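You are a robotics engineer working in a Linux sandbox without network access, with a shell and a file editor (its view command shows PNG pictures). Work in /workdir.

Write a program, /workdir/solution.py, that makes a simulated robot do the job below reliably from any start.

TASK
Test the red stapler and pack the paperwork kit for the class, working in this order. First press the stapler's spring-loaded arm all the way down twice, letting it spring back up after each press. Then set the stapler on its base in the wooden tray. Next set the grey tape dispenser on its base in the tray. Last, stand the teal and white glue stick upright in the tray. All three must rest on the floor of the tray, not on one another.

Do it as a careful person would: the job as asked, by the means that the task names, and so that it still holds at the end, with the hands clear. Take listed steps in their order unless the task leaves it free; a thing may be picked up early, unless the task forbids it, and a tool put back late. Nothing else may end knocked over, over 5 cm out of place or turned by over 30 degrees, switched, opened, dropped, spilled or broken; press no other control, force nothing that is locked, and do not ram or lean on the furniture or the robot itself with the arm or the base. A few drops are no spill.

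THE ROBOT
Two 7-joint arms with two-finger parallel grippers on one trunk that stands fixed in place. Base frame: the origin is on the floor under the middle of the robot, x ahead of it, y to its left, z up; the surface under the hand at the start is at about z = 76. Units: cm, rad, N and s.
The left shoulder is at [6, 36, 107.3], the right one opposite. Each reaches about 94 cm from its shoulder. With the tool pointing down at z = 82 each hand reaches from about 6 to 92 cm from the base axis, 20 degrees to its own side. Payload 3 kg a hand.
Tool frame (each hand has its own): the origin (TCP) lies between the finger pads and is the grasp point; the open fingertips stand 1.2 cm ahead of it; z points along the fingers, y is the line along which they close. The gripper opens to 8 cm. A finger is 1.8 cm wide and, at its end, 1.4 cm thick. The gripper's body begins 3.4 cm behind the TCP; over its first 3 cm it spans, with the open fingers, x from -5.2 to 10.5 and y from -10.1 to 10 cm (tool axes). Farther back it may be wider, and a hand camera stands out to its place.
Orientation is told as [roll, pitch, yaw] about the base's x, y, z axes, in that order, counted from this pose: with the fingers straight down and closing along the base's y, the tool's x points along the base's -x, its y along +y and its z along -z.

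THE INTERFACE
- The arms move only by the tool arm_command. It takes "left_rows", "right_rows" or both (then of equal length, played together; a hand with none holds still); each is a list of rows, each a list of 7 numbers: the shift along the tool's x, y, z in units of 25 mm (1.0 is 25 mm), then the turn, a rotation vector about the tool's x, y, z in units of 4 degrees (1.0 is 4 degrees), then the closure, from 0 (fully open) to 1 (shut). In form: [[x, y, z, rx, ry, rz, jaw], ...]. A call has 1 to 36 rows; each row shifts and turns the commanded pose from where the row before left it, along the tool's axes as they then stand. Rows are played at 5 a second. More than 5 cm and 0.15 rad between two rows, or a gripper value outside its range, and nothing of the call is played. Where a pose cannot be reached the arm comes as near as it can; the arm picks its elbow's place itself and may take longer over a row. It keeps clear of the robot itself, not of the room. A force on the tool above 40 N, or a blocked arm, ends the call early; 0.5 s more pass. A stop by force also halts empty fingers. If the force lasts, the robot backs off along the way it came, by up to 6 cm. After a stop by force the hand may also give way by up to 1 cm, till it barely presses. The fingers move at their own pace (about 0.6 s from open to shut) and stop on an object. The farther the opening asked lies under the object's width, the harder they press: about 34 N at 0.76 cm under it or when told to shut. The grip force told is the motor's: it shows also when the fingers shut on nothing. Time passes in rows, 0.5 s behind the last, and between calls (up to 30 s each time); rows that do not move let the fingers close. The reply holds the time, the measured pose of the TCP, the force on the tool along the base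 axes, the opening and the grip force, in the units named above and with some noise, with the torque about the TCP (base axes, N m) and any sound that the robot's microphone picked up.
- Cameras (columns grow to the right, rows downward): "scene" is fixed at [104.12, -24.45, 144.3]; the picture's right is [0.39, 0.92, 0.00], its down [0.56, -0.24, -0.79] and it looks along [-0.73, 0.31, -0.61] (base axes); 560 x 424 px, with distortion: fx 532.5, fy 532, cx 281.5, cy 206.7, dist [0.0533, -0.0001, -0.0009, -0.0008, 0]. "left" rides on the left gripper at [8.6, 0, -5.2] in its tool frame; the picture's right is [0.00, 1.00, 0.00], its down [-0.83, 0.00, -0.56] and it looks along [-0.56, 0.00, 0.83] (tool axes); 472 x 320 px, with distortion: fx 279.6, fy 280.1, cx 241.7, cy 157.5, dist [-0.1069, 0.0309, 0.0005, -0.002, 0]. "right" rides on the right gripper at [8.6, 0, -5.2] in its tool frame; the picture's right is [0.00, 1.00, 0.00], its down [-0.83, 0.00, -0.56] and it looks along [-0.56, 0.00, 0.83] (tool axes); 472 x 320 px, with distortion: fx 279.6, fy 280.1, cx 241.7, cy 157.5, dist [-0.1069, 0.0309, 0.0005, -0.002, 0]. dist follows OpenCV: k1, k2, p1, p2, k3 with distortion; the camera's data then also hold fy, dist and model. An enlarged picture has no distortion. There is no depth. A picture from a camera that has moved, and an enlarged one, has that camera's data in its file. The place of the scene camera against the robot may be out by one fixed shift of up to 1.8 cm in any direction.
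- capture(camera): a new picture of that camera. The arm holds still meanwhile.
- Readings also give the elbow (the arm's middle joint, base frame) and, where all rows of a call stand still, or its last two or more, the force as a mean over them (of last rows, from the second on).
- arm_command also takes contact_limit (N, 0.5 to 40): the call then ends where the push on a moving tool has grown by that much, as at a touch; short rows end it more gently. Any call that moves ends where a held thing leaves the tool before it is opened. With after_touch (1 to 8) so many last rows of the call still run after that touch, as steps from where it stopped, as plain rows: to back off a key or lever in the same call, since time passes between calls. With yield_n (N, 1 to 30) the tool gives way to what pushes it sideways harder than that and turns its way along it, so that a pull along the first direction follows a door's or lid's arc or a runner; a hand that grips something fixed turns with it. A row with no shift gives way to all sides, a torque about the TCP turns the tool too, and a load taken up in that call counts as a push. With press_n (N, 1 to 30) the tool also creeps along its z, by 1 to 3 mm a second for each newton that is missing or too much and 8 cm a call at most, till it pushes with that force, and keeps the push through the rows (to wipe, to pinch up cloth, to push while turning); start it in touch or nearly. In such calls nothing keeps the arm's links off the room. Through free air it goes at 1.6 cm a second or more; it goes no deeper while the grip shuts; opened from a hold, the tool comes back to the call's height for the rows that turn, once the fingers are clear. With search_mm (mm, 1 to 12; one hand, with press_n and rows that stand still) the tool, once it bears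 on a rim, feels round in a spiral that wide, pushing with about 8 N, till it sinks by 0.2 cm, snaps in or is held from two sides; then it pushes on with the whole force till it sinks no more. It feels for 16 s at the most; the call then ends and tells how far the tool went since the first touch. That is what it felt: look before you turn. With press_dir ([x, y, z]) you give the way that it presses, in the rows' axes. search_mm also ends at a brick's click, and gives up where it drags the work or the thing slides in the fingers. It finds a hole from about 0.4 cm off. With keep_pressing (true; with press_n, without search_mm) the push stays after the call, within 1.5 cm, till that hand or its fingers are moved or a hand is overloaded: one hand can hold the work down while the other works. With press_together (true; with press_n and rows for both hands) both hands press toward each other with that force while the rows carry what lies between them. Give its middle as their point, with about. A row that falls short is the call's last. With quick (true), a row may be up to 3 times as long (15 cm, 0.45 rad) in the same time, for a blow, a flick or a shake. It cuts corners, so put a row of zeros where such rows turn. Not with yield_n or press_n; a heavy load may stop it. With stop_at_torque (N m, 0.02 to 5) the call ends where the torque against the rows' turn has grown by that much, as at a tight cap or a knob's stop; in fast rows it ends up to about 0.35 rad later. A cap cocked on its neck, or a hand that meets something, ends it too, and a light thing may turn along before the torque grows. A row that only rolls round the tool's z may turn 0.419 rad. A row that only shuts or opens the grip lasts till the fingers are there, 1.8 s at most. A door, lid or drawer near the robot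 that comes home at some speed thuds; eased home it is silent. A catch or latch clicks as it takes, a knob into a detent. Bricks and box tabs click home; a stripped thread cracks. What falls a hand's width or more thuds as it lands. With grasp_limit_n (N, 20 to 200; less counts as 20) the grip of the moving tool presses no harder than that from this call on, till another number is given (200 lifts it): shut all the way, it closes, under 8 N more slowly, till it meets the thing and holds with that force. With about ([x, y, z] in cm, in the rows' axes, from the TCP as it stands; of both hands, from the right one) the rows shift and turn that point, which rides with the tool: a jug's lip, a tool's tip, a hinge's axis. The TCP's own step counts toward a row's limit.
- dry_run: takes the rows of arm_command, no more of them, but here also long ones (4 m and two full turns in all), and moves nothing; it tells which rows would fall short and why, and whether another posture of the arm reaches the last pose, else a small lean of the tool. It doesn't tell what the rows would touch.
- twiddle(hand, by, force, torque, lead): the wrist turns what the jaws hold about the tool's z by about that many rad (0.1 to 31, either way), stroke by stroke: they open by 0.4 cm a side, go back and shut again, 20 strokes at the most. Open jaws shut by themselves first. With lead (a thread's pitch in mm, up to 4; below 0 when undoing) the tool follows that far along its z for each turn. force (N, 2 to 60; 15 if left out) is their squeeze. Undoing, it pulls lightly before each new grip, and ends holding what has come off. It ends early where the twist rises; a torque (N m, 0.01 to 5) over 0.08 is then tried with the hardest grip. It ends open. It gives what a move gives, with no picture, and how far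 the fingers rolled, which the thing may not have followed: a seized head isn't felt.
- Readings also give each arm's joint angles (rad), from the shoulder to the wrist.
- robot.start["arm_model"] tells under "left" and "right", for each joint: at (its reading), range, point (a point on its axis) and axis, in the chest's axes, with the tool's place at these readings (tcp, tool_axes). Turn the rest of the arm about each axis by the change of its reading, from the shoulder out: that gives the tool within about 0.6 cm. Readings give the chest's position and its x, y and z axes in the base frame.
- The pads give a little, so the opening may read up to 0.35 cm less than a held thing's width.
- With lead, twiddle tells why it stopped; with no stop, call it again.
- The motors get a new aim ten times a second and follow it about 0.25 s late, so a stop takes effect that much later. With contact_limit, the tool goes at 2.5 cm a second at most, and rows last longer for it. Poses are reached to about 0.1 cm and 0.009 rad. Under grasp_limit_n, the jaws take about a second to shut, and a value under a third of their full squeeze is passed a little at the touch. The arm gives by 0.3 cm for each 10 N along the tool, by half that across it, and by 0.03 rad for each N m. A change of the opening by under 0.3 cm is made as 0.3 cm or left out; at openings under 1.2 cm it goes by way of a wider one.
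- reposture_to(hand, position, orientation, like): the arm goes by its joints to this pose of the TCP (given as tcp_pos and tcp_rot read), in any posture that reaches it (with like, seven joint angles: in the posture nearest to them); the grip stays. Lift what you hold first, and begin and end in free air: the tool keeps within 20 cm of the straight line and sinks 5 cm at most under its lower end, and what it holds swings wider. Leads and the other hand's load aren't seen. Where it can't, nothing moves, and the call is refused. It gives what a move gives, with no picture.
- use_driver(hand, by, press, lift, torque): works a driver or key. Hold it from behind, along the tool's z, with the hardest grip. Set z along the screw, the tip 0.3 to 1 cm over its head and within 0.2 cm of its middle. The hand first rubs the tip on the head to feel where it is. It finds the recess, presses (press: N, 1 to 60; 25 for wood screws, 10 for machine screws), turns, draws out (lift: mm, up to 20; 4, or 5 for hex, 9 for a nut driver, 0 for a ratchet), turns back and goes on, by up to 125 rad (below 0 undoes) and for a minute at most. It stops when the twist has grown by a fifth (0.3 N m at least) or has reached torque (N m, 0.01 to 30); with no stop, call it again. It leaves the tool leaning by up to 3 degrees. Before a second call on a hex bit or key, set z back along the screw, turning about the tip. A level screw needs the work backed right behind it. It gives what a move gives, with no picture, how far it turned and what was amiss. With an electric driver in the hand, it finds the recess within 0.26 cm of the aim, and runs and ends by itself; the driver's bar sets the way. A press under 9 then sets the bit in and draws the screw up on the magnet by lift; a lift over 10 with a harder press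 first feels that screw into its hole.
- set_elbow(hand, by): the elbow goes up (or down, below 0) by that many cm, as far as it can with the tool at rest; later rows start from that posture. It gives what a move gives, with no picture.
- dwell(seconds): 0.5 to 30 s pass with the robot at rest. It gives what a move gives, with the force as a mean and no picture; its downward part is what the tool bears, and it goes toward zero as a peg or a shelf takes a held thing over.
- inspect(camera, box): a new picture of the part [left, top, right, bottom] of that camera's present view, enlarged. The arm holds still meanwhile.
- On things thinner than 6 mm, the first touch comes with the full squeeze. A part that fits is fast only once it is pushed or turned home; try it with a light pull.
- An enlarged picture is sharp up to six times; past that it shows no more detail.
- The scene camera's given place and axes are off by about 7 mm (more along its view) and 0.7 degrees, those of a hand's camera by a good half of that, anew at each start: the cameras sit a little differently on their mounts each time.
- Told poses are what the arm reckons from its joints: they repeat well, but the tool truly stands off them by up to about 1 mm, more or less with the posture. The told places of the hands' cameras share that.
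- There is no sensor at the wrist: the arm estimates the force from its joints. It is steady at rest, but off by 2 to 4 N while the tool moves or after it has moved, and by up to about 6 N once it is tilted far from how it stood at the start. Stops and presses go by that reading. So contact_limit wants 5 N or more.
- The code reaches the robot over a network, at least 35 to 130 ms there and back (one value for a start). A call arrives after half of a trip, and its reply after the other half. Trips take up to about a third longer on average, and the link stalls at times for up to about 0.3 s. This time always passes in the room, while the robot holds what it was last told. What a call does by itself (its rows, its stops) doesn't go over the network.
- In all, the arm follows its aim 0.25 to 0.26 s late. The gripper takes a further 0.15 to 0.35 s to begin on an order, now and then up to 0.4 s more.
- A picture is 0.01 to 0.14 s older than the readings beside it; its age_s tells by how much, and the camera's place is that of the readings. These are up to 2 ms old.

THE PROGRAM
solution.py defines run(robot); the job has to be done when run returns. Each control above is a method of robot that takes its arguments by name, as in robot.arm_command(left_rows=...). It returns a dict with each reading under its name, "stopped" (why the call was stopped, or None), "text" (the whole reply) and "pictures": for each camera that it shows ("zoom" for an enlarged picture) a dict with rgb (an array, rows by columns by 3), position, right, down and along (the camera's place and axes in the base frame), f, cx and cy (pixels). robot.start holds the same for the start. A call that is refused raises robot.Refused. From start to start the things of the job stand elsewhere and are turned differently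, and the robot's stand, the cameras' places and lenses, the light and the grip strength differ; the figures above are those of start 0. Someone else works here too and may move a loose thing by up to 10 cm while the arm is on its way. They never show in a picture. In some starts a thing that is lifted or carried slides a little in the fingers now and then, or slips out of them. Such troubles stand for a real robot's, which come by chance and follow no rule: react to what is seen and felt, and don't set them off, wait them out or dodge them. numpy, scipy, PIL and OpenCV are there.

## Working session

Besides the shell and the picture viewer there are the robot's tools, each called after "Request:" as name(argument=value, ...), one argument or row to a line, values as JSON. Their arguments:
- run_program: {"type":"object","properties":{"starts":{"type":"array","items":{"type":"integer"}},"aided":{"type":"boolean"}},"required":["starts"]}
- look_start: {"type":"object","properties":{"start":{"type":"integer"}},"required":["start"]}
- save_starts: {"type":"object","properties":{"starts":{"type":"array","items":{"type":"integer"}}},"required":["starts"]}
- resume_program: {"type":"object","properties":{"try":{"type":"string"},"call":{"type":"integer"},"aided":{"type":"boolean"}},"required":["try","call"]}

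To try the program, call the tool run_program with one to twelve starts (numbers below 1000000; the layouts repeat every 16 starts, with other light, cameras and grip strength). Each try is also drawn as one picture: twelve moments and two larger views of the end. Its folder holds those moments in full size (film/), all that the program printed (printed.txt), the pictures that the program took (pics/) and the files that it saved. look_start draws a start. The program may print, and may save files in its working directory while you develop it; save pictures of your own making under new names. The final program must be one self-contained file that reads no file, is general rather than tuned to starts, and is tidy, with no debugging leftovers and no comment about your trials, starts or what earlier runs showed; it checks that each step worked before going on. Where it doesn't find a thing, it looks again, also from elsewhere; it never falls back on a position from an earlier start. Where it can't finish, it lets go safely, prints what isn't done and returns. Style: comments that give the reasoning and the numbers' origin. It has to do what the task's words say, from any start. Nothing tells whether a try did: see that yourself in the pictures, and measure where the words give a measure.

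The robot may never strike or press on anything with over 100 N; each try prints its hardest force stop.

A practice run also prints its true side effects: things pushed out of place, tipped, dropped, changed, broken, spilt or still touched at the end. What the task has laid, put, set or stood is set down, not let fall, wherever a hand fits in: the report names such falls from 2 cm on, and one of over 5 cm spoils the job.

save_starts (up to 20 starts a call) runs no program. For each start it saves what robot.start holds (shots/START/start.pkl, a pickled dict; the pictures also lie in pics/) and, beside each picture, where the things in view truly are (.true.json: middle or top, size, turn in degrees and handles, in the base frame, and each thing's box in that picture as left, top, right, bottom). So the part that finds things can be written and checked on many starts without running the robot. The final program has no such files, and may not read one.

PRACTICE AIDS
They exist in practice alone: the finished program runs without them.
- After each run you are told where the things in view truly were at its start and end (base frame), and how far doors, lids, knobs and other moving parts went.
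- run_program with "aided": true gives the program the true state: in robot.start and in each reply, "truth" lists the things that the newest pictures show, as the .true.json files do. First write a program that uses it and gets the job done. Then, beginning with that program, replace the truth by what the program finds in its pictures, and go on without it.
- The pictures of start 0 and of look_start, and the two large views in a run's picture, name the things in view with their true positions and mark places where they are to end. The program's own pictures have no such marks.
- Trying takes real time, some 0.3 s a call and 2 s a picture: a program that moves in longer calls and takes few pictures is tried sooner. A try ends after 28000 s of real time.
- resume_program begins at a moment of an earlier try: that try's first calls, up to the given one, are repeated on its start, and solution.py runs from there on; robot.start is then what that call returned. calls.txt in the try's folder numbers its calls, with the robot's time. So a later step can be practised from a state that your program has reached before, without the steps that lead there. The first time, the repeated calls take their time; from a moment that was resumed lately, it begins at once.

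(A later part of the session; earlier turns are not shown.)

View /workdir/pics/m204.png

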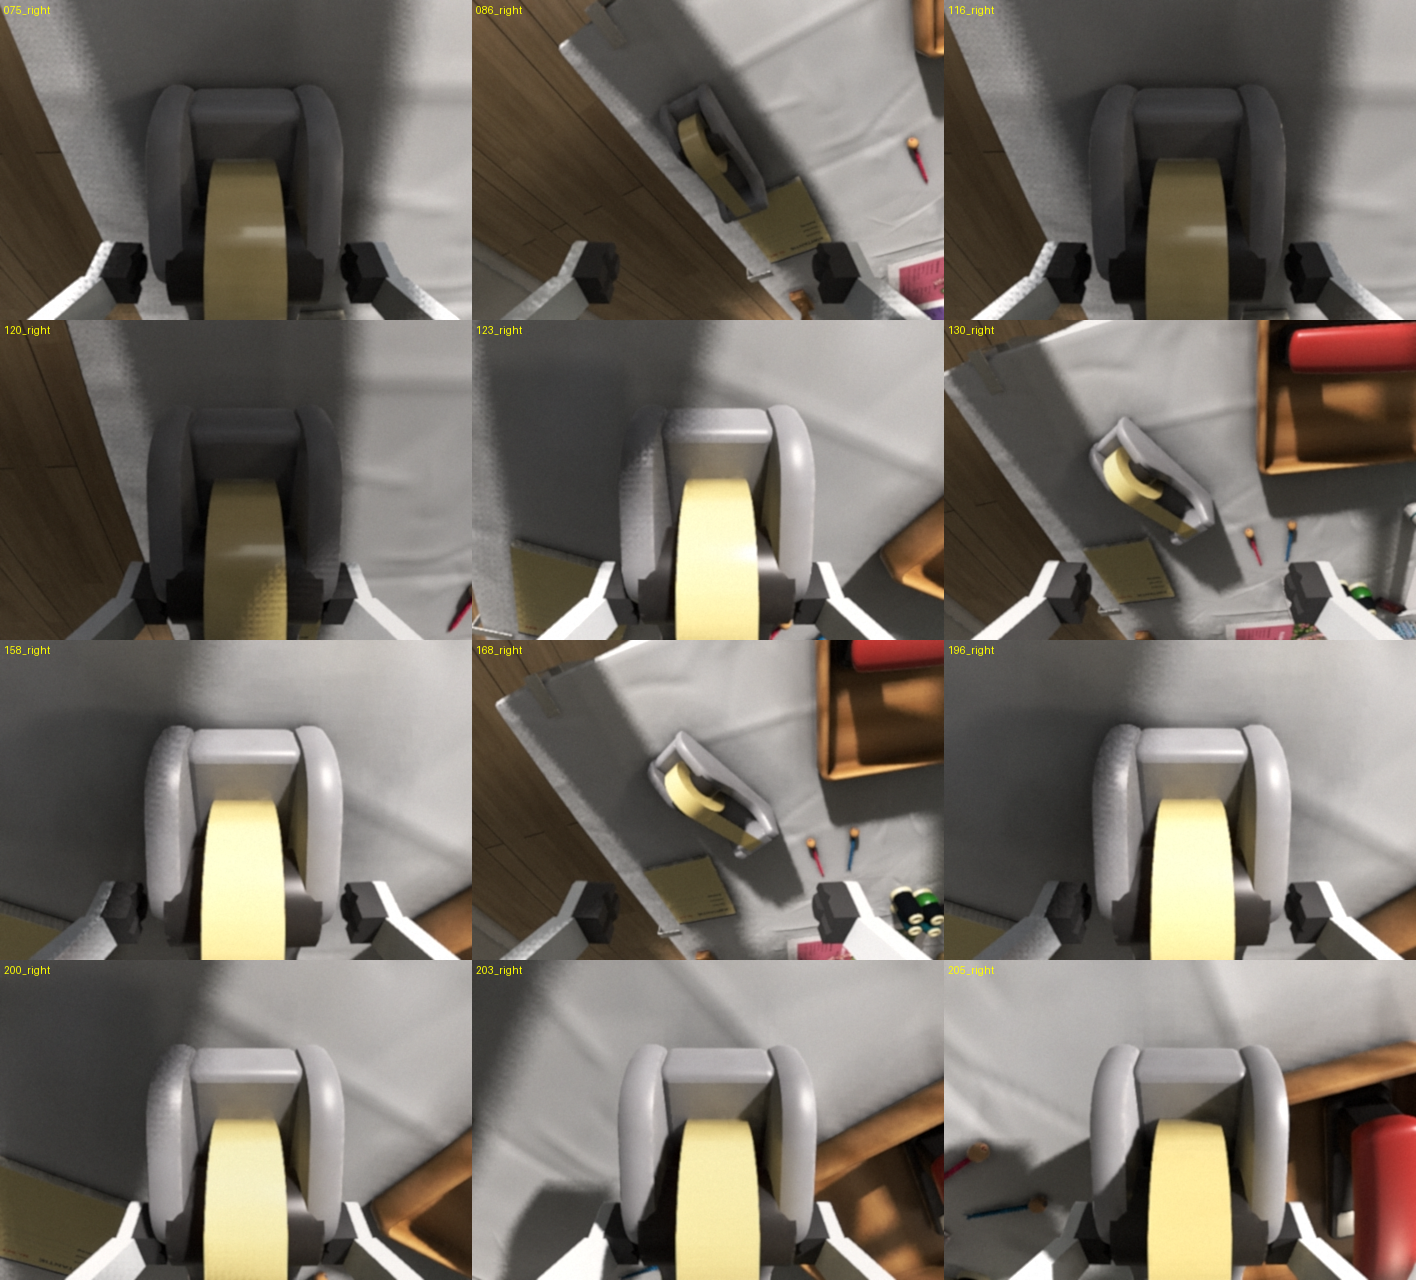

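Request:
run_program(
  starts=[212,213,214,215,216,217,218,219,220,221,222,223],
  aided=false,
)

```text
start 212: the program ran to its end; ended at 475 s after 456 calls; force stops 0; side effects: none; picture: runs/024_start212/film.png
truly, at the start (base frame, cm): stapler arm middle [59.4, 35.9, 80.1], turned to -0.0 degrees (shut 0.0, open 9.0); stapler middle [59.3, 35.8, 77.6], turned 23.0 degrees; tray top [51.3, 0.4, 76.6], turned -94.0 degrees; tape dispenser middle [51.9, -29.9, 79.6], turned 89.0 degrees; glue stick middle [66.4, 20.0, 80.8], turned -2.0 degrees; braided zip pull middle [77.4, -15.1, 76.4], turned 8.0 degrees; braided zip pull middle [77.4, -9.9, 76.4], turned -6.0 degrees; flip lid middle [86.8, -9.9, 80.9], turned to -0.0 degrees (shut 0.0, open 140.0); flip lid middle [88.2, -9.8, 80.9], turned to -0.0 degrees (shut 0.0, open 140.0); wooden project tray middle [51.3, 0.4, 77.4], turned -94.0 degrees; flip lid middle [89.5, -9.6, 80.9], turned to -0.0 degrees (shut 0.0, open 140.0); pale pink bead box middle [86.8, -10.0, 78.4], turned -85.0 degrees; flip lid middle [90.8, -9.7, 80.9], turned to -0.0 degrees (shut 0.0, open 140.0); silver bead box middle [88.2, -10.0, 78.4], turned -87.0 degrees; peach bead box middle [89.5, -9.8, 78.4], turned -85.0 degrees; receipt pad middle [79.0, -35.0, 76.4], turned -90.0 degrees
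truly, at the end (base frame, cm): stapler arm middle [46.4, -1.8, 80.7], turned to -0.0 degrees (shut 0.0, open 9.0); stapler middle [46.4, -1.7, 78.2], turned -94.0 degrees; tray top [51.3, 0.4, 76.6], turned -94.0 degrees; tape dispenser middle [54.9, -2.3, 80.2], turned 85.0 degrees; glue stick middle [66.4, 20.0, 80.8], turned -2.0 degrees; receipt pad middle [79.0, -35.0, 76.4], turned -90.0 degrees; bead jar lid middle [74.0, 55.0, 84.4], turned -90.0 degrees; bead jar middle [74.0, 55.0, 80.4], turned -90.0 degrees; rubber stamp middle [101.0, -40.0, 79.9], turned 0.0 degrees; braided zip pull middle [77.4, -15.1, 76.4], turned 8.0 degrees
truly, parts that move: stapler arm turns from 0 (shut) to 9 (open) degrees: -0 at the start, -0 to 9 on the way, -0 at the end; flip lid turns from 0 (shut) to 140 (open) degrees: -0 at the start, -0 to -0 on the way, -0 at the end; flip lid turns from 0 (shut) to 140 (open) degrees: -0 at the start, -0 to -0 on the way, -0 at the end; flip lid turns from 0 (shut) to 140 (open) degrees: -0 at the start, -0 to -0 on the way, -0 at the end; flip lid turns from 0 (shut) to 140 (open) degrees: -0 at the start, -0 to -0 on the way, -0 at the end; flip lid turns from 0 (shut) to 140 (open) degrees: -0 at the start, -0 to -0 on the way, -0 at the end; purple lighter key slides from 0 (shut) to 5 (open) mm: -0 at the start, -0 to -0 on the way, -0 at the end
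Setback: the tray is not where it was
Setback: the tray is not where it was
Setback: the glue stick is not where it was
Stopped, as the tray can't be found. Not done: set the glue stick in the tray.

start 213: the program ran to its end; ended at 144 s after 110 calls; force stops 0; side effects: none; picture: runs/024_start213/film.png
truly, at the start (base frame, cm): stapler arm middle [47.8, 28.5, 80.1], turned to -0.0 degrees (shut 0.0, open 9.0); stapler middle [47.9, 28.4, 77.6], turned 133.0 degrees; tray top [50.2, 6.3, 76.6], turned 106.0 degrees; tape dispenser middle [50.2, -19.1, 79.6], turned -108.0 degrees; glue stick middle [65.9, 6.2, 80.8], turned 76.0 degrees; braided zip pull middle [72.4, -10.1, 76.4], turned 8.0 degrees; braided zip pull middle [72.4, -4.9, 76.4], turned -6.0 degrees; flip lid middle [81.8, -4.9, 80.9], turned to -0.0 degrees (shut 0.0, open 140.0); flip lid middle [83.2, -4.8, 80.9], turned to -0.0 degrees (shut 0.0, open 140.0); pale pink bead box middle [81.8, -5.0, 78.4], turned -85.0 degrees; flip lid middle [84.5, -4.6, 80.9], turned to -0.0 degrees (shut 0.0, open 140.0); silver bead box middle [83.2, -5.0, 78.4], turned -87.0 degrees; flip lid middle [85.8, -4.7, 80.9], turned to -0.0 degrees (shut 0.0, open 140.0); receipt pad middle [74.0, -30.0, 76.4], turned -90.0 degrees; peach bead box middle [84.5, -4.8, 78.4], turned -85.0 degrees; pale pink bead box middle [85.9, -4.8, 78.4], turned -86.0 degrees
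truly, at the end (base frame, cm): stapler arm middle [54.1, 10.3, 80.7], turned to -0.0 degrees (shut 0.0, open 9.0); stapler middle [54.1, 10.2, 78.2], turned 106.0 degrees; tray top [50.2, 6.3, 76.6], turned 106.0 degrees; tape dispenser middle [45.8, 8.1, 80.2], turned -74.0 degrees; glue stick middle [56.5, -0.7, 81.4], turned 26.0 degrees
truly, parts that move: stapler arm turns from 0 (shut) to 9 (open) degrees: -0 at the start, -0 to 9 on the way, -0 at the end; flip lid turns from 0 (shut) to 140 (open) degrees: -0 at the start, -0 to -0 on the way, -0 at the end; flip lid turns from 0 (shut) to 140 (open) degrees: -0 at the start, -0 to -0 on the way, -0 at the end; flip lid turns from 0 (shut) to 140 (open) degrees: -0 at the start, -0 to -0 on the way, -0 at the end; flip lid turns from 0 (shut) to 140 (open) degrees: -0 at the start, -0 to -0 on the way, -0 at the end
Done: the stapler is tested and the kit is packed.

start 214: the program ran to its end; ended at 159 s after 113 calls; force stops 0; side effects: none; picture: runs/024_start214/film.png
truly, at the start (base frame, cm): stapler arm middle [57.0, 32.3, 80.1], turned to -0.0 degrees (shut 0.0, open 9.0); stapler middle [56.9, 32.4, 77.6], turned -31.0 degrees; tray top [55.0, -1.9, 76.6], turned 154.0 degrees; tape dispenser middle [51.1, -32.4, 79.6], turned -163.0 degrees; glue stick middle [76.8, 3.1, 80.8], turned 106.0 degrees; braided zip pull middle [77.4, -15.1, 76.4], turned 8.0 degrees; braided zip pull middle [77.4, -9.9, 76.4], turned -6.0 degrees; wooden project tray middle [55.0, -1.9, 77.4], turned 154.0 degrees; flip lid middle [86.8, -9.9, 80.9], turned to -0.0 degrees (shut 0.0, open 140.0); flip lid middle [88.2, -9.8, 80.9], turned to -0.0 degrees (shut 0.0, open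 140.0); flip lid middle [89.5, -9.6, 80.9], turned to -0.0 degrees (shut 0.0, open 140.0); pale pink bead box middle [86.8, -10.0, 78.4], turned -85.0 degrees; receipt pad middle [79.0, -35.0, 76.4], turned -90.0 degrees; flip lid middle [90.8, -9.7, 80.9], turned to -0.0 degrees (shut 0.0, open 140.0); silver bead box middle [88.2, -10.0, 78.4], turned -87.0 degrees; peach bead box middle [89.5, -9.8, 78.4], turned -85.0 degrees
truly, at the end (base frame, cm): stapler arm middle [59.8, 1.3, 80.7], turned to -0.0 degrees (shut 0.0, open 9.0); stapler middle [59.7, 1.4, 78.2], turned -26.0 degrees; tray top [55.0, -1.9, 76.6], turned 154.0 degrees; tape dispenser middle [56.0, -6.8, 80.2], turned 154.0 degrees; glue stick middle [49.5, 5.1, 81.4], turned 114.0 degrees
truly, parts that move: stapler arm turns from 0 (shut) to 9 (open) degrees: -0 at the start, -0 to 9 on the way, -0 at the end; flip lid turns from 0 (shut) to 140 (open) degrees: -0 at the start, -0 to -0 on the way, -0 at the end; flip lid turns from 0 (shut) to 140 (open) degrees: -0 at the start, -0 to -0 on the way, -0 at the end; flip lid turns from 0 (shut) to 140 (open) degrees: -0 at the start, -0 to -0 on the way, -0 at the end; flip lid turns from 0 (shut) to 140 (open) degrees: -0 at the start, -0 to -0 on the way, -0 at the end; flip lid turns from 0 (shut) to 140 (open) degrees: -0 at the start, -0 to -0 on the way, -0 at the end
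Done: the stapler is tested and the kit is packed.

start 215: the program ran to its end; ended at 153 s after 115 calls; force stops 0; side effects: none; picture: runs/024_start215/film.png
truly, at the start (base frame, cm): stapler arm middle [53.5, 29.8, 80.1], turned to -0.0 degrees (shut 0.0, open 9.0); stapler middle [53.4, 29.9, 77.6], turned -62.0 degrees; tray top [53.7, 4.0, 76.6], turned 25.0 degrees; tape dispenser middle [44.9, -43.6, 79.7], turned -124.0 degrees; glue stick middle [61.7, -21.0, 80.8], turned 76.0 degrees; bead jar lid middle [69.0, 50.0, 84.4], turned -90.0 degrees; braided zip pull middle [72.4, -20.1, 76.4], turned 8.0 degrees; bead jar middle [69.0, 50.0, 80.4], turned -90.0 degrees; braided zip pull middle [72.4, -14.9, 76.4], turned -6.0 degrees; receipt pad middle [74.0, -40.0, 76.4], turned -90.0 degrees; bead jar lid middle [69.0, 59.0, 84.4], turned -90.0 degrees; flip lid middle [81.8, -14.9, 80.9], turned to -0.0 degrees (shut 0.0, open 140.0); flip lid middle [83.2, -14.8, 80.9], turned to -0.0 degrees (shut 0.0, open 140.0); pattern handout middle [82.8, 30.4, 76.0], its own corners [[69.1, 42.3, 76.0], [67.0, 21.4, 76.0], [96.6, 18.6, 76.5], [98.6, 39.5, 76.0]], 100% lying open; pale pink bead box middle [81.8, -15.0, 78.4], turned -85.0 degrees; flip lid middle [84.5, -14.6, 80.9], turned to -0.0 degrees (shut 0.0, open 140.0)
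truly, at the end (base frame, cm): stapler arm middle [53.9, 9.4, 80.7], turned to -0.0 degrees (shut 0.0, open 9.0); stapler middle [54.0, 9.4, 78.2], turned -155.0 degrees; tray top [53.7, 4.0, 76.6], turned 25.0 degrees; tape dispenser middle [57.9, 1.8, 80.2], turned -155.0 degrees; glue stick middle [48.2, -3.0, 81.4], turned 66.0 degrees; bead jar lid middle [69.0, 50.0, 84.4], turned -90.0 degrees; bead jar lid middle [69.0, 59.0, 84.4], turned -90.0 degrees; bead jar middle [69.0, 50.0, 80.4], turned -90.0 degrees; bead jar middle [69.0, 59.0, 80.4], turned -90.0 degrees; bead dish middle [71.5, 70.0, 77.9], turned 0.0 degrees; receipt pad middle [74.0, -40.0, 76.4], turned -90.0 degrees
truly, parts that move: stapler arm turns from 0 (shut) to 9 (open) degrees: -0 at the start, -0 to 9 on the way, -0 at the end; flip lid turns from 0 (shut) to 140 (open) degrees: -0 at the start, -0 to -0 on the way, -0 at the end; flip lid turns from 0 (shut) to 140 (open) degrees: -0 at the start, -0 to -0 on the way, -0 at the end; flip lid turns from 0 (shut) to 140 (open) degrees: -0 at the start, -0 to -0 on the way, -0 at the end; flip lid turns from 0 (shut) to 140 (open) degrees: -0 at the start, -0 to -0 on the way, -0 at the end; flip lid turns from 0 (shut) to 140 (open) degrees: -0 at the start, -0 to -0 on the way, -0 at the end
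Done: the stapler is tested and the kit is packed.

start 216: the program ran to its end; ended at 155 s after 112 calls; force stops 0; side effects: none; picture: runs/024_start216/film.png
truly, at the start (base frame, cm): stapler arm middle [50.9, 32.5, 80.1], turned to -0.0 degrees (shut 0.0, open 9.0); stapler middle [50.9, 32.4, 77.6], turned 77.0 degrees; tray top [59.0, 5.0, 76.6], turned 90.0 degrees; tape dispenser middle [53.6, -23.0, 79.6], turned 103.0 degrees; glue stick middle [82.8, 1.5, 80.8], turned -75.0 degrees; wooden project tray middle [59.0, 5.0, 77.4], turned 90.0 degrees; braided zip pull middle [77.4, -10.1, 76.4], turned 8.0 degrees; braided zip pull middle [77.4, -4.9, 76.4], turned -6.0 degrees; receipt pad middle [79.0, -30.0, 76.4], turned -90.0 degrees; bead jar lid middle [74.0, 60.0, 84.4], turned -90.0 degrees; flip lid middle [86.8, -4.9, 80.9], turned to -0.0 degrees (shut 0.0, open 140.0); pattern handout middle [89.5, 27.7, 76.0], its own corners [[73.8, 36.9, 76.0], [75.6, 16.0, 76.3], [105.2, 18.4, 76.0], [103.4, 39.3, 76.0]], 100% lying open; bead jar middle [74.0, 60.0, 80.4], turned -90.0 degrees; pattern handout middle [87.8, 40.4, 76.0], its own corners [[74.1, 52.3, 76.0], [72.0, 31.4, 76.0], [101.6, 28.6, 76.5], [103.6, 49.5, 76.0]], 100% lying open; flip lid middle [88.2, -4.8, 80.9], turned to -0.0 degrees (shut 0.0, open 140.0); pale pink bead box middle [86.8, -5.0, 78.4], turned -85.0 degrees
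truly, at the end (base frame, cm): stapler arm middle [63.8, 2.2, 80.7], turned to -0.0 degrees (shut 0.0, open 9.0); stapler middle [63.8, 2.1, 78.2], turned 90.0 degrees; tray top [59.0, 5.0, 76.6], turned 90.0 degrees; tape dispenser middle [55.2, 2.4, 80.2], turned 89.0 degrees; glue stick middle [59.1, 13.1, 81.4], turned -167.0 degrees
truly, parts that move: stapler arm turns from 0 (shut) to 9 (open) degrees: -0 at the start, -0 to 9 on the way, -0 at the end; flip lid turns from 0 (shut) to 140 (open) degrees: -0 at the start, -0 to -0 on the way, -0 at the end; flip lid turns from 0 (shut) to 140 (open) degrees: -0 at the start, -0 to -0 on the way, -0 at the end; flip lid turns from 0 (shut) to 140 (open) degrees: -0 at the start, -0 to -0 on the way, -0 at the end; flip lid turns from 0 (shut) to 140 (open) degrees: -0 at the start, -0 to -0 on the way, -0 at the end; purple lighter key slides from 0 (shut) to 5 (open) mm: -0 at the start, -0 to -0 on the way, -0 at the end
Done: the stapler is tested and the kit is packed.

start 217: the program ran to its end; ended at 142 s after 112 calls; force stops 0; side effects: none; picture: runs/024_start217/film.png
truly, at the start (base frame, cm): stapler arm middle [54.6, 26.8, 80.1], turned to -0.0 degrees (shut 0.0, open 9.0); stapler middle [54.5, 26.9, 77.6], turned -66.0 degrees; tray top [59.6, 3.1, 76.6], turned -93.0 degrees; tape dispenser middle [55.2, -35.4, 79.6], turned -140.0 degrees; glue stick middle [69.0, 18.8, 80.8], turned 103.0 degrees; braided zip pull middle [77.4, -15.1, 76.4], turned 8.0 degrees; braided zip pull middle [77.4, -9.9, 76.4], turned -6.0 degrees; bead jar lid middle [74.0, 55.0, 84.4], turned -90.0 degrees; receipt pad middle [79.0, -35.0, 76.4], turned -90.0 degrees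; flip lid middle [86.8, -9.9, 80.9], turned to -0.0 degrees (shut 0.0, open 140.0); wooden project tray middle [59.6, 3.1, 77.4], turned -93.0 degrees; flip lid middle [88.2, -9.8, 80.9], turned to -0.0 degrees (shut 0.0, open 140.0); pale pink bead box middle [86.8, -10.0, 78.4], turned -85.0 degrees; bead jar middle [74.0, 55.0, 80.4], turned -90.0 degrees; flip lid middle [89.5, -9.6, 80.9], turned to -0.0 degrees (shut 0.0, open 140.0); silver bead box middle [88.2, -10.0, 78.4], turned -87.0 degrees
truly, at the end (base frame, cm): stapler arm middle [54.6, 0.4, 80.7], turned to -0.0 degrees (shut 0.0, open 9.0); stapler middle [54.6, 0.6, 78.2], turned -92.0 degrees; tray top [59.6, 3.1, 76.6], turned -93.0 degrees; tape dispenser middle [63.5, 0.3, 80.2], turned -93.0 degrees; glue stick middle [58.1, 11.5, 81.4], turned 102.0 degrees
truly, parts that move: stapler arm turns from 0 (shut) to 9 (open) degrees: -0 at the start, -0 to 9 on the way, -0 at the end; flip lid turns from 0 (shut) to 140 (open) degrees: -0 at the start, -0 to -0 on the way, -0 at the end; flip lid turns from 0 (shut) to 140 (open) degrees: -0 at the start, -0 to -0 on the way, -0 at the end; flip lid turns from 0 (shut) to 140 (open) degrees: -0 at the start, -0 to -0 on the way, -0 at the end; flip lid turns from 0 (shut) to 140 (open) degrees: -0 at the start, -0 to -0 on the way, -0 at the end
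Done: the stapler is tested and the kit is packed.

start 218: the program ran to its end; ended at 257 s after 211 calls; force stops 0; side effects: none; picture: runs/024_start218/film.png
truly, at the start (base frame, cm): stapler arm middle [46.0, 39.7, 80.1], turned to -0.0 degrees (shut 0.0, open 9.0); stapler middle [46.1, 39.7, 77.6], turned 173.0 degrees; tray top [53.4, 19.7, 76.6], turned 5.0 degrees; tape dispenser middle [54.1, -25.7, 79.6], turned 73.0 degrees; glue stick middle [67.0, 1.1, 80.8], turned 128.0 degrees; bead jar lid middle [69.0, 60.0, 84.4], turned -90.0 degrees; bead jar middle [69.0, 60.0, 80.4], turned -90.0 degrees; bead jar lid middle [69.0, 69.0, 84.4], turned -90.0 degrees; wooden project tray middle [53.4, 19.7, 77.4], turned 5.0 degrees; bead jar middle [69.0, 69.0, 80.4], turned -90.0 degrees; pattern handout middle [82.8, 40.4, 76.0], its own corners [[69.1, 52.3, 76.0], [67.0, 31.4, 76.0], [96.6, 28.6, 76.5], [98.6, 49.5, 76.0]], 100% lying open; braided zip pull middle [72.4, -4.9, 76.4], turned -6.0 degrees; braided zip pull middle [72.4, -10.1, 76.4], turned 8.0 degrees
truly, at the end (base frame, cm): stapler arm middle [50.3, 24.3, 80.7], turned to -0.0 degrees (shut 0.0, open 9.0); stapler middle [50.4, 24.3, 78.2], turned -175.0 degrees; tray top [53.4, 19.7, 76.6], turned 5.0 degrees; tape dispenser middle [50.9, 15.7, 80.2], turned -175.0 degrees; glue stick middle [62.0, 18.3, 81.4], turned 162.0 degrees; bead jar lid middle [69.0, 60.0, 84.4], turned -90.0 degrees; bead jar middle [69.0, 60.0, 80.4], turned -90.0 degrees; wooden project tray middle [53.4, 19.7, 77.4], turned 5.0 degrees
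truly, parts that move: stapler arm turns from 0 (shut) to 9 (open) degrees: -0 at the start, -0 to 9 on the way, -0 at the end; flip lid turns from 0 (shut) to 140 (open) degrees: -0 at the start, -0 to -0 on the way, -0 at the end; flip lid turns from 0 (shut) to 140 (open) degrees: -0 at the start, -0 to -0 on the way, -0 at the end; flip lid turns from 0 (shut) to 140 (open) degrees: -0 at the start, -0 to -0 on the way, -0 at the end; flip lid turns from 0 (shut) to 140 (open) degrees: -0 at the start, -0 to -0 on the way, -0 at the end; flip lid turns from 0 (shut) to 140 (open) degrees: -0 at the start, -0 to -0 on the way, -0 at the end
Setback: the tape dispenser is not where it was
Setback: stopped in row 6 (right hand): the held thing left the tool; the commanded pose is now the measured one
Setback: stopped in row 5 (right hand): the held thing left the tool; the commanded pose is now the measured one
Done: the stapler is tested and the kit is packed.

start 219: the program ran to its end; ended at 165 s after 112 calls; force stops 0; side effects: none; picture: runs/024_start219/film.png
truly, at the start (base frame, cm): stapler arm middle [67.8, 38.8, 80.1], turned to -0.0 degrees (shut 0.0, open 9.0); stapler middle [67.8, 38.9, 77.6], turned -98.0 degrees; tray top [56.0, 6.4, 76.6], turned 62.0 degrees; tape dispenser middle [50.5, -22.6, 79.6], turned 59.0 degrees; glue stick middle [75.1, 4.6, 80.8], turned -172.0 degrees; wooden project tray middle [56.0, 6.4, 77.4], turned 62.0 degrees; braided zip pull middle [77.4, -10.1, 76.4], turned 8.0 degrees; braided zip pull middle [77.4, -4.9, 76.4], turned -6.0 degrees
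truly, at the end (base frame, cm): stapler arm middle [50.5, 5.9, 80.7], turned to -0.0 degrees (shut 0.0, open 9.0); stapler middle [50.6, 6.0, 78.2], turned -118.0 degrees; tray top [56.0, 6.4, 76.6], turned 62.0 degrees; tape dispenser middle [58.2, 2.0, 80.2], turned 62.0 degrees; glue stick middle [58.2, 14.5, 81.4], turned 161.0 degrees
truly, parts that move: stapler arm turns from 0 (shut) to 9 (open) degrees: -0 at the start, -0 to 9 on the way, -0 at the end; flip lid turns from 0 (shut) to 140 (open) degrees: -0 at the start, -0 to -0 on the way, -0 at the end; flip lid turns from 0 (shut) to 140 (open) degrees: -0 at the start, -0 to -0 on the way, -0 at the end; flip lid turns from 0 (shut) to 140 (open) degrees: -0 at the start, -0 to -0 on the way, -0 at the end; flip lid turns from 0 (shut) to 140 (open) degrees: -0 at the start, -0 to -0 on the way, -0 at the end; purple lighter key slides from 0 (shut) to 5 (open) mm: -0 at the start, -0 to -0 on the way, -0 at the end; flip lid turns from 0 (shut) to 140 (open) degrees: -0 at the start, -0 to -0 on the way, -0 at the end
Done: the stapler is tested and the kit is packed.

start 220: the program ran to its end; ended at 170 s after 141 calls; force stops 0; side effects: none; picture: runs/024_start220/film.png
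truly, at the start (base frame, cm): stapler arm middle [55.4, 24.3, 80.1], turned to -0.0 degrees (shut 0.0, open 9.0); stapler middle [55.3, 24.3, 77.6], turned -6.0 degrees; tray top [50.9, 4.3, 76.6], turned -97.0 degrees; tape dispenser middle [57.4, -31.8, 79.6], turned 179.0 degrees; glue stick middle [70.7, 13.0, 80.8], turned 62.0 degrees; braided zip pull middle [72.4, -10.1, 76.4], turned 8.0 degrees; receipt pad middle [74.0, -30.0, 76.4], turned -90.0 degrees; braided zip pull middle [72.4, -4.9, 76.4], turned -6.0 degrees; flip lid middle [81.8, -4.9, 80.9], turned to -0.0 degrees (shut 0.0, open 140.0); flip lid middle [83.2, -4.8, 80.9], turned to -0.0 degrees (shut 0.0, open 140.0); flip lid middle [84.5, -4.6, 80.9], turned to -0.0 degrees (shut 0.0, open 140.0); pale pink bead box middle [81.8, -5.0, 78.4], turned -85.0 degrees; flip lid middle [85.8, -4.7, 80.9], turned to -0.0 degrees (shut 0.0, open 140.0); silver bead box middle [83.2, -5.0, 78.4], turned -87.0 degrees; peach bead box middle [84.5, -4.8, 78.4], turned -85.0 degrees; pale pink bead box middle [85.9, -4.8, 78.4], turned -86.0 degrees
truly, at the end (base frame, cm): stapler arm middle [45.8, 2.0, 80.7], turned to -0.0 degrees (shut 0.0, open 9.0); stapler middle [45.8, 2.2, 78.2], turned -98.0 degrees; tray top [50.9, 4.4, 76.6], turned -97.0 degrees; tape dispenser middle [54.6, 1.3, 80.2], turned -97.0 degrees; glue stick middle [50.2, 12.8, 81.4], turned 64.0 degrees
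truly, parts that move: stapler arm turns from 0 (shut) to 9 (open) degrees: -0 at the start, -0 to 9 on the way, -0 at the end; flip lid turns from 0 (shut) to 140 (open) degrees: -0 at the start, -0 to -0 on the way, -0 at the end; flip lid turns from 0 (shut) to 140 (open) degrees: -0 at the start, -0 to -0 on the way, -0 at the end; flip lid turns from 0 (shut) to 140 (open) degrees: -0 at the start, -0 to -0 on the way, -0 at the end; flip lid turns from 0 (shut) to 140 (open) degrees: -0 at the start, -0 to -0 on the way, -0 at the end; flip lid turns from 0 (shut) to 140 (open) degrees: -0 at the start, -0 to -0 on the way, -0 at the end
Setback: the stapler is not where it was
Done: the stapler is tested and the kit is packed.

start 221: the program ran to its end; ended at 184 s after 142 calls; force stops 0; side effects: none; picture: runs/024_start221/film.png
truly, at the start (base frame, cm): stapler arm middle [55.0, 31.0, 80.1], turned to -0.0 degrees (shut 0.0, open 9.0); stapler middle [54.9, 31.0, 77.6], turned -13.0 degrees; tray top [53.2, 12.0, 76.6], turned 9.0 degrees; tape dispenser middle [60.7, -17.1, 79.6], turned -174.0 degrees; glue stick middle [81.3, -2.2, 80.8], turned -29.0 degrees; wooden project tray middle [53.2, 12.0, 77.4], turned 9.0 degrees; braided zip pull middle [77.4, -9.9, 76.4], turned -6.0 degrees; braided zip pull middle [77.4, -15.1, 76.4], turned 8.0 degrees; bead jar lid middle [74.0, 55.0, 84.4], turned -90.0 degrees
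truly, at the end (base frame, cm): stapler arm middle [50.0, 16.5, 80.7], turned to -0.0 degrees (shut 0.0, open 9.0); stapler middle [49.9, 16.4, 78.2], turned 8.0 degrees; tray top [53.2, 12.0, 76.6], turned 9.0 degrees; tape dispenser middle [51.3, 7.9, 80.2], turned -172.0 degrees; glue stick middle [61.7, 11.4, 81.4], turned -11.0 degrees
truly, parts that move: stapler arm turns from 0 (shut) to 9 (open) degrees: -0 at the start, -0 to 9 on the way, -0 at the end; flip lid turns from 0 (shut) to 140 (open) degrees: -0 at the start, -0 to -0 on the way, -0 at the end; flip lid turns from 0 (shut) to 140 (open) degrees: -0 at the start, -0 to -0 on the way, -0 at the end; flip lid turns from 0 (shut) to 140 (open) degrees: -0 at the start, -0 to -0 on the way, -0 at the end; flip lid turns from 0 (shut) to 140 (open) degrees: -0 at the start, -0 to -0 on the way, -0 at the end; flip lid turns from 0 (shut) to 140 (open) degrees: -0 at the start, -0 to -0 on the way, -0 at the end
Setback: stopped in row 5 (right hand): the held thing left the tool; the commanded pose is now the measured one
Done: the stapler is tested and the kit is packed.

start 222: the program ran to its end; ended at 191 s after 143 calls; force stops 0; side effects: none; picture: runs/024_start222/film.png
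truly, at the start (base frame, cm): stapler arm middle [49.5, 30.7, 80.1], turned to -0.0 degrees (shut 0.0, open 9.0); stapler middle [49.6, 30.7, 77.6], turned 162.0 degrees; tray top [53.7, 7.2, 76.6], turned -177.0 degrees; tape dispenser middle [62.6, -28.4, 79.6], turned -94.0 degrees; glue stick middle [84.5, 3.9, 80.8], turned -142.0 degrees; braided zip pull middle [77.4, -15.1, 76.4], turned 8.0 degrees; braided zip pull middle [77.4, -9.9, 76.4], turned -6.0 degrees; receipt pad middle [79.0, -35.0, 76.4], turned -90.0 degrees; flip lid middle [86.8, -9.9, 80.9], turned to -0.0 degrees (shut 0.0, open 140.0); flip lid middle [88.2, -9.8, 80.9], turned to -0.0 degrees (shut 0.0, open 140.0); pale pink bead box middle [86.8, -10.0, 78.4], turned -85.0 degrees; flip lid middle [89.5, -9.6, 80.9], turned to -0.0 degrees (shut 0.0, open 140.0); wooden project tray middle [53.7, 7.2, 77.4], turned -177.0 degrees; silver bead box middle [88.2, -10.0, 78.4], turned -87.0 degrees; flip lid middle [90.8, -9.7, 80.9], turned to -0.0 degrees (shut 0.0, open 140.0); peach bead box middle [89.5, -9.8, 78.4], turned -85.0 degrees
truly, at the end (base frame, cm): stapler arm middle [56.2, 12.1, 80.7], turned to -0.0 degrees (shut 0.0, open 9.0); stapler middle [56.3, 12.1, 78.2], turned -177.0 degrees; tray top [53.7, 7.2, 76.6], turned -177.0 degrees; tape dispenser middle [56.7, 3.5, 80.2], turned -178.0 degrees; glue stick middle [45.6, 8.8, 81.4], turned -113.0 degrees
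truly, parts that move: stapler arm turns from 0 (shut) to 9 (open) degrees: -0 at the start, -0 to 9 on the way, -0 at the end; flip lid turns from 0 (shut) to 140 (open) degrees: -0 at the start, -0 to -0 on the way, -0 at the end; flip lid turns from 0 (shut) to 140 (open) degrees: -0 at the start, -0 to -0 on the way, -0 at the end; flip lid turns from 0 (shut) to 140 (open) degrees: -0 at the start, -0 to -0 on the way, -0 at the end; flip lid turns from 0 (shut) to 140 (open) degrees: -0 at the start, -0 to -0 on the way, -0 at the end
Setback: the tape dispenser is not where it was
Done: the stapler is tested and the kit is packed.

start 223: the program ran to its end; ended at 220 s after 177 calls; force stops 0; side effects: none; picture: runs/024_start223/film.png
truly, at the start (base frame, cm): stapler arm middle [58.8, 25.9, 80.1], turned to -0.0 degrees (shut 0.0, open 9.0); stapler middle [58.7, 25.9, 77.6], turned 6.0 degrees; tray top [58.8, 2.5, 76.6], turned -105.0 degrees; tape dispenser middle [51.2, -29.8, 79.6], turned 59.0 degrees; glue stick middle [65.2, -19.5, 80.8], turned 11.0 degrees; wooden project tray middle [58.8, 2.5, 77.4], turned -105.0 degrees; braided zip pull middle [77.4, -20.1, 76.4], turned 8.0 degrees; braided zip pull middle [77.4, -14.9, 76.4], turned -6.0 degrees; bead jar lid middle [74.0, 50.0, 84.4], turned -90.0 degrees; bead jar middle [74.0, 50.0, 80.4], turned -90.0 degrees; receipt pad middle [79.0, -40.0, 76.4], turned -90.0 degrees; pattern handout middle [87.8, 30.4, 76.0], its own corners [[74.1, 42.3, 76.0], [72.0, 21.4, 76.0], [101.6, 18.6, 76.5], [103.6, 39.5, 76.0]], 100% lying open; pattern handout middle [89.5, 17.7, 76.0], its own corners [[73.8, 26.9, 76.0], [75.6, 6.0, 76.3], [105.2, 8.4, 76.0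], [103.4, 29.3, 76.0]], 100% lying open; flip lid middle [86.8, -14.9, 80.9], turned to -0.0 degrees (shut 0.0, open 140.0); flip lid middle [88.2, -14.8, 80.9], turned to -0.0 degrees (shut 0.0, open 140.0); pale pink bead box middle [86.8, -15.0, 78.4], turned -85.0 degrees
truly, at the end (base frame, cm): stapler arm middle [54.8, 6.2, 80.7], turned to -0.0 degrees (shut 0.0, open 9.0); stapler middle [54.8, 6.4, 78.2], turned -105.0 degrees; tray top [58.8, 2.5, 76.6], turned -104.0 degrees; tape dispenser middle [63.4, 4.2, 80.2], turned 76.0 degrees; glue stick middle [54.9, -4.8, 81.4], turned -1.0 degrees
truly, parts that move: stapler arm turns from 0 (shut) to 9 (open) degrees: -0 at the start, -0 to 9 on the way, -0 at the end; flip lid turns from 0 (shut) to 140 (open) degrees: -0 at the start, -0 to -0 on the way, -0 at the end; flip lid turns from 0 (shut) to 140 (open) degrees: -0 at the start, -0 to -0 on the way, -0 at the end; flip lid turns from 0 (shut) to 140 (open) degrees: -0 at the start, -0 to -0 on the way, -0 at the end; flip lid turns from 0 (shut) to 140 (open) degrees: -0 at the start, -0 to -0 on the way, -0 at the end; flip lid turns from 0 (shut) to 140 (open) degrees: -0 at the start, -0 to -0 on the way, -0 at the end
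Setback: the tape dispenser is not where it was
Setback: stopped in row 6 (right hand): the held thing left the tool; the commanded pose is now the measured one
Done: the stapler is tested and the kit is packed.
```

```bash
cd /workdir && ls runs/024_start212/pics | grep png | tr '\n' ' '; echo; cat runs/024_start212/pics/002_left.json; echo; cat build.py; ls dev src
```

```text
000_left.png 000_right.png 000_scene.png 002_left.png 003_right.png 005_left.png 006_right.png 009_left.png 010_right.png 016_left.png 019_left.png 023_left.png 027_left.png 031_left.png 034_left.png 038_left.png 042_left.png 045_left.png 050_left.png 053_left.png 056_left.png 060_left.png 064_left.png 070_left.png 073_left.png 077_left.png 083_left.png 087_left.png 089_left.png 091_left.png 096_left.png 098_left.png 101_left.png 103_left.png 117_left.png 120_left.png 124_left.png 128_left.png 132_left.png 135_left.png 140_left.png 143_left.png 146_left.png 151_left.png 154_left.png 157_left.png 162_left.png 165_left.png 168_left.png 173_left.png 176_left.png 179_left.png 185_right.png 188_right.png 191_right.png 196_left.png 198_left.png 200_left.png 204_left.png 207_left.png 209_left.png 211_left.png 213_left.png 215_left.png 228_left.png 231_left.png 234_left.png 238_left.png 242_left.png 245_left.png 249_left.png 252_left.png 255_left.png 260_left.png 263_left.png 266_left.png 271_left.png 274_left.png 277_left.png 281_left.png 284_left.png 288_left.png 293_right.png 296_right.png 299_right.png 304_left.png 306_left.png 308_left.png 312_left.png 314_left.png 316_left.png 318_left.png 321_left.png 323_left.png 329_left.png 334_right.png 336_right.png 338_right.png 342_right.png 344_right.png 346_right.png 353_right.png 357_left.png 362_left.png 365_left.png 368_left.png 372_left.png 375_left.png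 378_left.png 384_right.png 387_right.png 390_right.png 394_right.png 397_right.png 400_right.png 406_left.png 409_left.png 412_left.png 416_left.png 419_left.png 423_left.png 427_left.png 430_left.png 433_left.png 437_left.png 440_left.png 443_left.png 447_left.png 451_left.png 454_left.png 459_right.png 462_right.png 465_right.png 470_left.png 473_left.png 477_left.png 481_left.png 484_left.png 487_left.png 492_right.png 495_right.png 498_right.png 
{"position": [51.01, 23.97, 120.12], "right": [0.0019, 1.0, 0.0037], "down": [0.9806, -0.0025, 0.1961], "along": [0.1961, 0.0031, -0.9806], "f": 279.6, "cx": 241.7, "cy": 157.5, "fy": 280.1, "dist": [-0.1069, 0.0309, 0.0005, -0.002, 0], "model": "radial", "age_s": 0.033}
import glob,sys
parts=[open(f).read().strip('\n') for f in sorted(glob.glob('src/*.py'))]
s='\n\n\n'.join(parts)+'\n'
if 'dev' in sys.argv: s+=open('dev/tail.py').read()
for a in sys.argv[1:]:
    if a.endswith('.py'): s+=open(a).read()
open('solution.py','w').write(s); print(s.count('\n'),'lines')
dev:
clean.py
common.py
d1.py
d2.py
drop.py
geo.py
joint.py
lib0.py
load.py
mont.py
mounts.pkl
proto.py
shape.py
shape2.py
shape3.py
shapes0.py
show.py
show2.py
t1.py
t10.py
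t11.py
t12.py
t13.py
t14.py
t15.py
t16.py
t17.py
t18.py
t19.py
t2.py
t20.py
t21.py
t22.py
t23.py
t24.py
t25.py
t26.py
t27.pkl
t27.py
t28.py
t29.py
t3.py
t4.py
t5.py
t6.py
t7.py
t8.py
t9.py
tail.py
topple.py
tr.sh
truemounts.pkl

src:
a_head.py
b_things.py
c_view.py
d_mount.py
e_find.py
f_arms.py
g_plan.py
h_job.py
```

View /workdir/runs/024_start212/film.png

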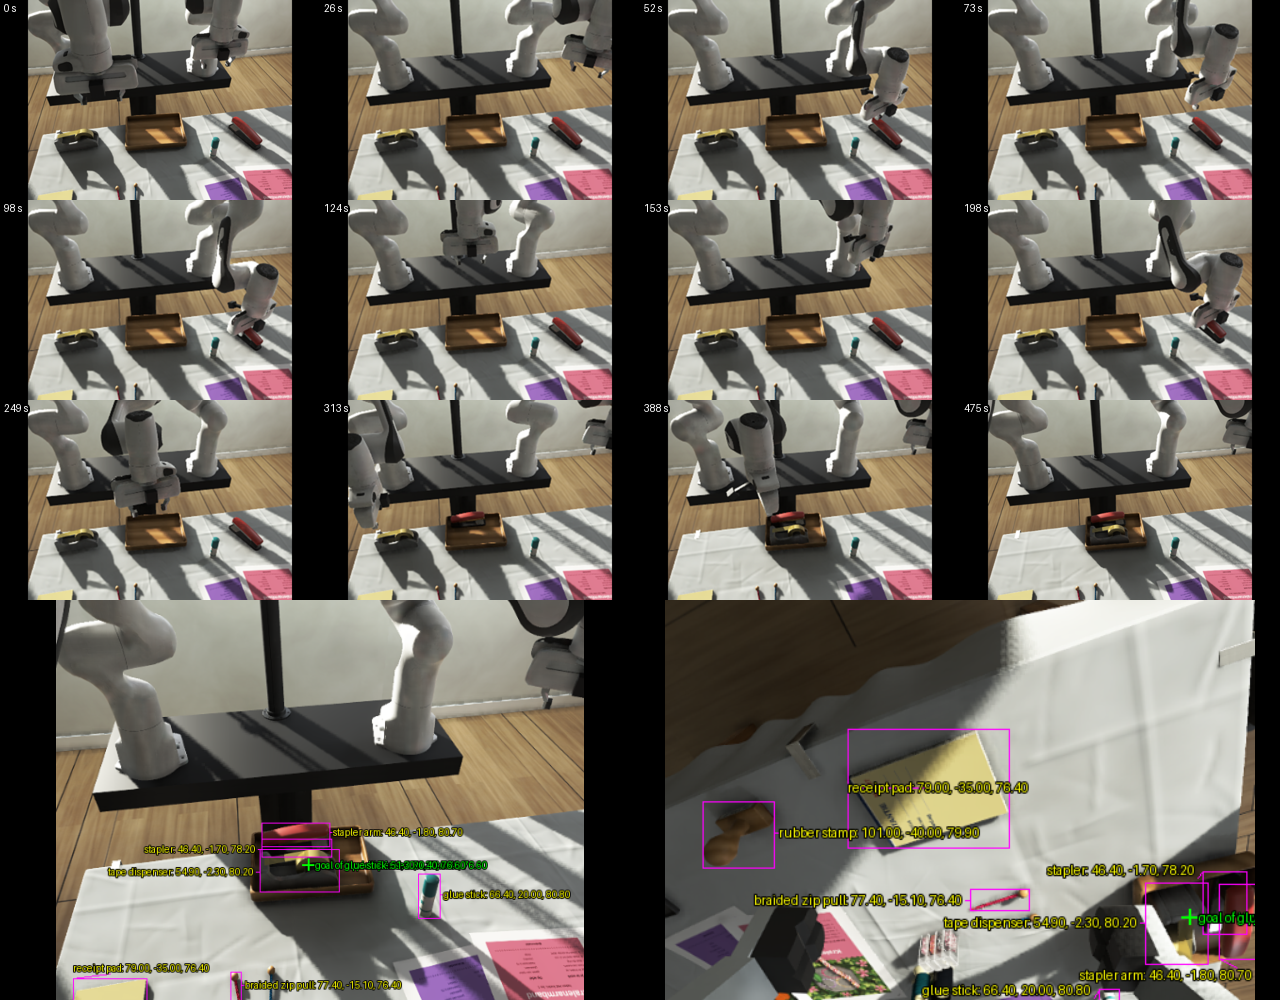

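```bash
cd /workdir && python3 build.py dev && cat dev/show.py dev/show2.py dev/common.py dev/load.py dev/t29.py dev/t28.py | head -230
```

```text
1380 lines
from common import *
def entry(d,n):
    L=pickle.load(open('runs/'+d+'/log.pkl','rb')); return [e for e in L if e['n']==n][0]
def view_of(e):
    v=View(e['pic'],e['hand'],Pose(*e['pose']),e['opening']); v.remount(e['mount']); return v
def full(v,th,p,lbl=''):
    e=edges([v],th,p,.8); im=v.rgb.astype(np.uint8); cm=(np.dstack([v.colour(th.colour)*200+40]*3)*v.valid[...,None]).astype(np.uint8).copy()
    if len(e.gap):
        uv=v.project(e.points); u2=v.project(e.points+e.pull*e.gap[:,None]/(e.pull**2).sum(1,keepdims=True))
        for q,q2,ss in zip(uv,u2,e.strength):
            cv2.circle(cm,tuple(q.round().astype(int)),1,(0,255,0),-1)
            if ss>.1: cv2.circle(cm,tuple(q2.round().astype(int)),1,(255,0,255),-1)
    return [lab(im,lbl),cm]
if __name__=='__main__':
    ims=[]
    for a in sys.argv[1:]:
        d,n,t=a.split(':'); e=entry(d,int(n)); v=view_of(e); name=[k for k in TN if k.startswith(t)][0]; th=TN[name]
        p=tp(e['truth'],name) if name in e['truth'] else Pose(*e['poses'][th.name])
        if th is TRAY: v=v.without(pt for pt,_ in obstacles({q:Pose(*e['poses'][q.name]) for q in KIT if q.name in e['poses']}))
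        s=fit([v],th,p); ims+=full(v,th,s.pose,'%s %.2f (%.2f)'%(a,s.score,s.shown))
    mont(ims,4 if len(ims)>4 else 2,'pics/m.png',.8 if len(ims)>4 else 1)
from show import *
ims=[]
for a in sys.argv[1:]:
    d,n,t=a.split(':'); e=entry(d,int(n)); v=view_of(e); name=[k for k in TN if k.startswith(t)][0]; th=TN[name]
    p=Pose(*e['poses'][th.name]); j=judge([v],th,p); s=fit([v],th,p); ims+=full(v,th,p,'%s at %.2f fit %.2f (%.2f)'%(a[4:],j.score,s.score,s.shown))
mont(ims,4 if len(ims)>4 else 2,'pics/m.png',.8 if len(ims)>4 else 1)
from load import *
globals().update(src(*'abcdefgh'))
from geo import frame
from mont import mont,lab
np.set_printoptions(precision=2,suppress=True,linewidth=200)
TN={'stapler':STAPLER,'tape dispenser':DISPENSER,'glue stick':GLUE,'wooden project tray':TRAY}
def wrapd(a,p=360): return (a+p/2)%p-p/2
def tp(T,n):
    o,R=frame(T[n])
    if n=='stapler' and 'stapler arm' in T: ax=T['stapler arm']['axis']; R=turn([0,0,math.atan2(ax[0],-ax[1])])
    return Pose(o,R)
def err(p,q,th):
    d=(p.p-q.p)@q.R
    return np.r_[d[:2],0 if th is GLUE else wrapd(np.degrees(heading(p)-heading(q)),180 if th is TRAY else 360)]
def crop(v,th,p,lbl='',S=240,reach=.8):
    e=edges([v],th,p,reach)
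    if not len(e.gap): return None
    uv=v.project(e.points); u2=v.project(e.points+e.pull*e.gap[:,None]/(e.pull**2).sum(1,keepdims=True)); c=(uv.max(0)+uv.min(0))/2; h=max(np.ptp(uv,axis=0).max()*.65,30); k=S/2/h
    A=np.array([[k,0,S/2-k*c[0]],[0,k,S/2-k*c[1]]]); im=cv2.warpAffine(v.rgb.astype(np.uint8),A,(S,S)); cm=cv2.warpAffine((np.dstack([v.colour(th.colour)*200+40]*3)*v.valid[...,None]).astype(np.uint8),A,(S,S))
    for q,q2,ss in zip(uv,u2,e.strength):
        cv2.circle(cm,tuple((q*k+A[:,2]).round().astype(int)),1,(0,255,0),-1)
        if ss>.1: cv2.circle(cm,tuple((q2*k+A[:,2]).round().astype(int)),1,(255,0,255),-1)
    return np.vstack([lab(im,lbl),cm])
import sys,pickle,glob,time
sys.path.insert(0,'dev')
def src(*names):
    g={}
    for n in sorted(glob.glob('src/*.py')):
        if n.split('/')[-1][0] in names: exec(compile(open(n).read(),n,'exec'),g)
    return g
from show import *
import glob,os
from multiprocessing import Pool
VAR={'tape dispenser':[('tape',x) for x in ((82,16,.3),(80,19,.3),(78,19,.3),(80,22,.3),(80,19,.38))],'glue stick':[('teal',x) for x in ((182,16,.6),(182,16,.5),(182,16,.42),(182,20,.45))]}
def one(d):
    L=pickle.load(open(d+'/log.pkl','rb')); mount={e['hand']:e['mount'] for e in L}; out=[]
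    if 'stapler' not in L[5]['truth']: return out
    groups=[L[:6]]; cur=[]
    for e in L[6:]:
        if e['tag']=='look_round': cur.append(e)
        if len(cur)==3 or (cur and e['tag']!='look_round'): groups.append(cur); cur=[]
    for g in groups[:1]+groups[1:][-2:]:
        V=[view_of({**e,'mount':mount[e['hand']]}) for e in g]; T=g[-1]['truth']
        if len(set(TN)&set(T))<4: continue
        tray=tp(T,'wooden project tray')
        for n in VAR:
            th=TN[n]; p=tp(T,n); row=[]
            if T[n]['tilt']>1 or judge(V,th,p).shown<1.5: continue
            for key,par in VAR[n]:
                old=dict(COLOURS); COLOURS.clear(); COLOURS[key]=par
                for v in V: v.maps={}
                s=fit(V,th,p); fs=[fit(V,th,supported(q,tray)) for q in guesses(V,th,standing(0,0,0))]
                wrong=lambda x: np.linalg.norm(x.pose.p-p.p)>2 or (th is not GLUE and abs(math.sin((heading(x.pose)-heading(p))/2))>.2)
                row.append((s.score,max([merit(x) for x in fs if wrong(x)]+[0]),np.linalg.norm(s.pose.p-p.p)))
                COLOURS.update(old)
            for v in V: v.maps={}
            out.append((n,row))
    return out
if __name__=='__main__':
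    ds=[d for d in sorted(glob.glob('runs/009_*')+glob.glob('runs/010_*')+glob.glob('runs/02*')) if os.path.exists(d+'/log.pkl')]
    R=[x for r in Pool(2).map(one,ds) for x in r]
    for n in VAR:
        A=np.array([r for m,r in R if m==n]); print(n,len(A))
        for k,v in enumerate(VAR[n]): print(v,'true',np.percentile(A[:,k,0],[1,3,10,50]),'wrong',np.percentile(A[:,k,1],[90,100]),'margin',np.percentile(A[:,k,0]-A[:,k,1],[1,3,10]),'err',np.percentile(A[:,k,2],[50,95]))
from show import *
R=pickle.load(open('dev/t27.pkl','rb')); A=[x for x in R if x[0].startswith('wood') and x[2]==9]
for x in sorted(A,key=lambda x:x[4]-x[5])[:4]: print('   %s %d true %.2f found %.2f wrong %.2f off %.1f cm %.0f deg'%x[1:])
ims=[]
for d,ns,n in (('021_start122',(102,105,108),'tape dispenser'),('021_start131',(2,3,5,6,8,9),'glue stick')):
    L=pickle.load(open('runs/'+d+'/log.pkl','rb')); mount={e['hand']:e['mount'] for e in L}
    for e in L:
        if e['n'] in ns:
            v=view_of({**e,'mount':mount[e['hand']]}); T=[x for x in L if x['n']==ns[-1]][0]['truth']; p=tp(T,n); j=judge([v],TN[n],p); c=crop(v,TN[n],p,'%d %.2f(%.1f)'%(e['n'],j.score,j.shown),200)
            if c is not None: ims.append(c)
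mont(ims,8,'pics/m.png',1)
```

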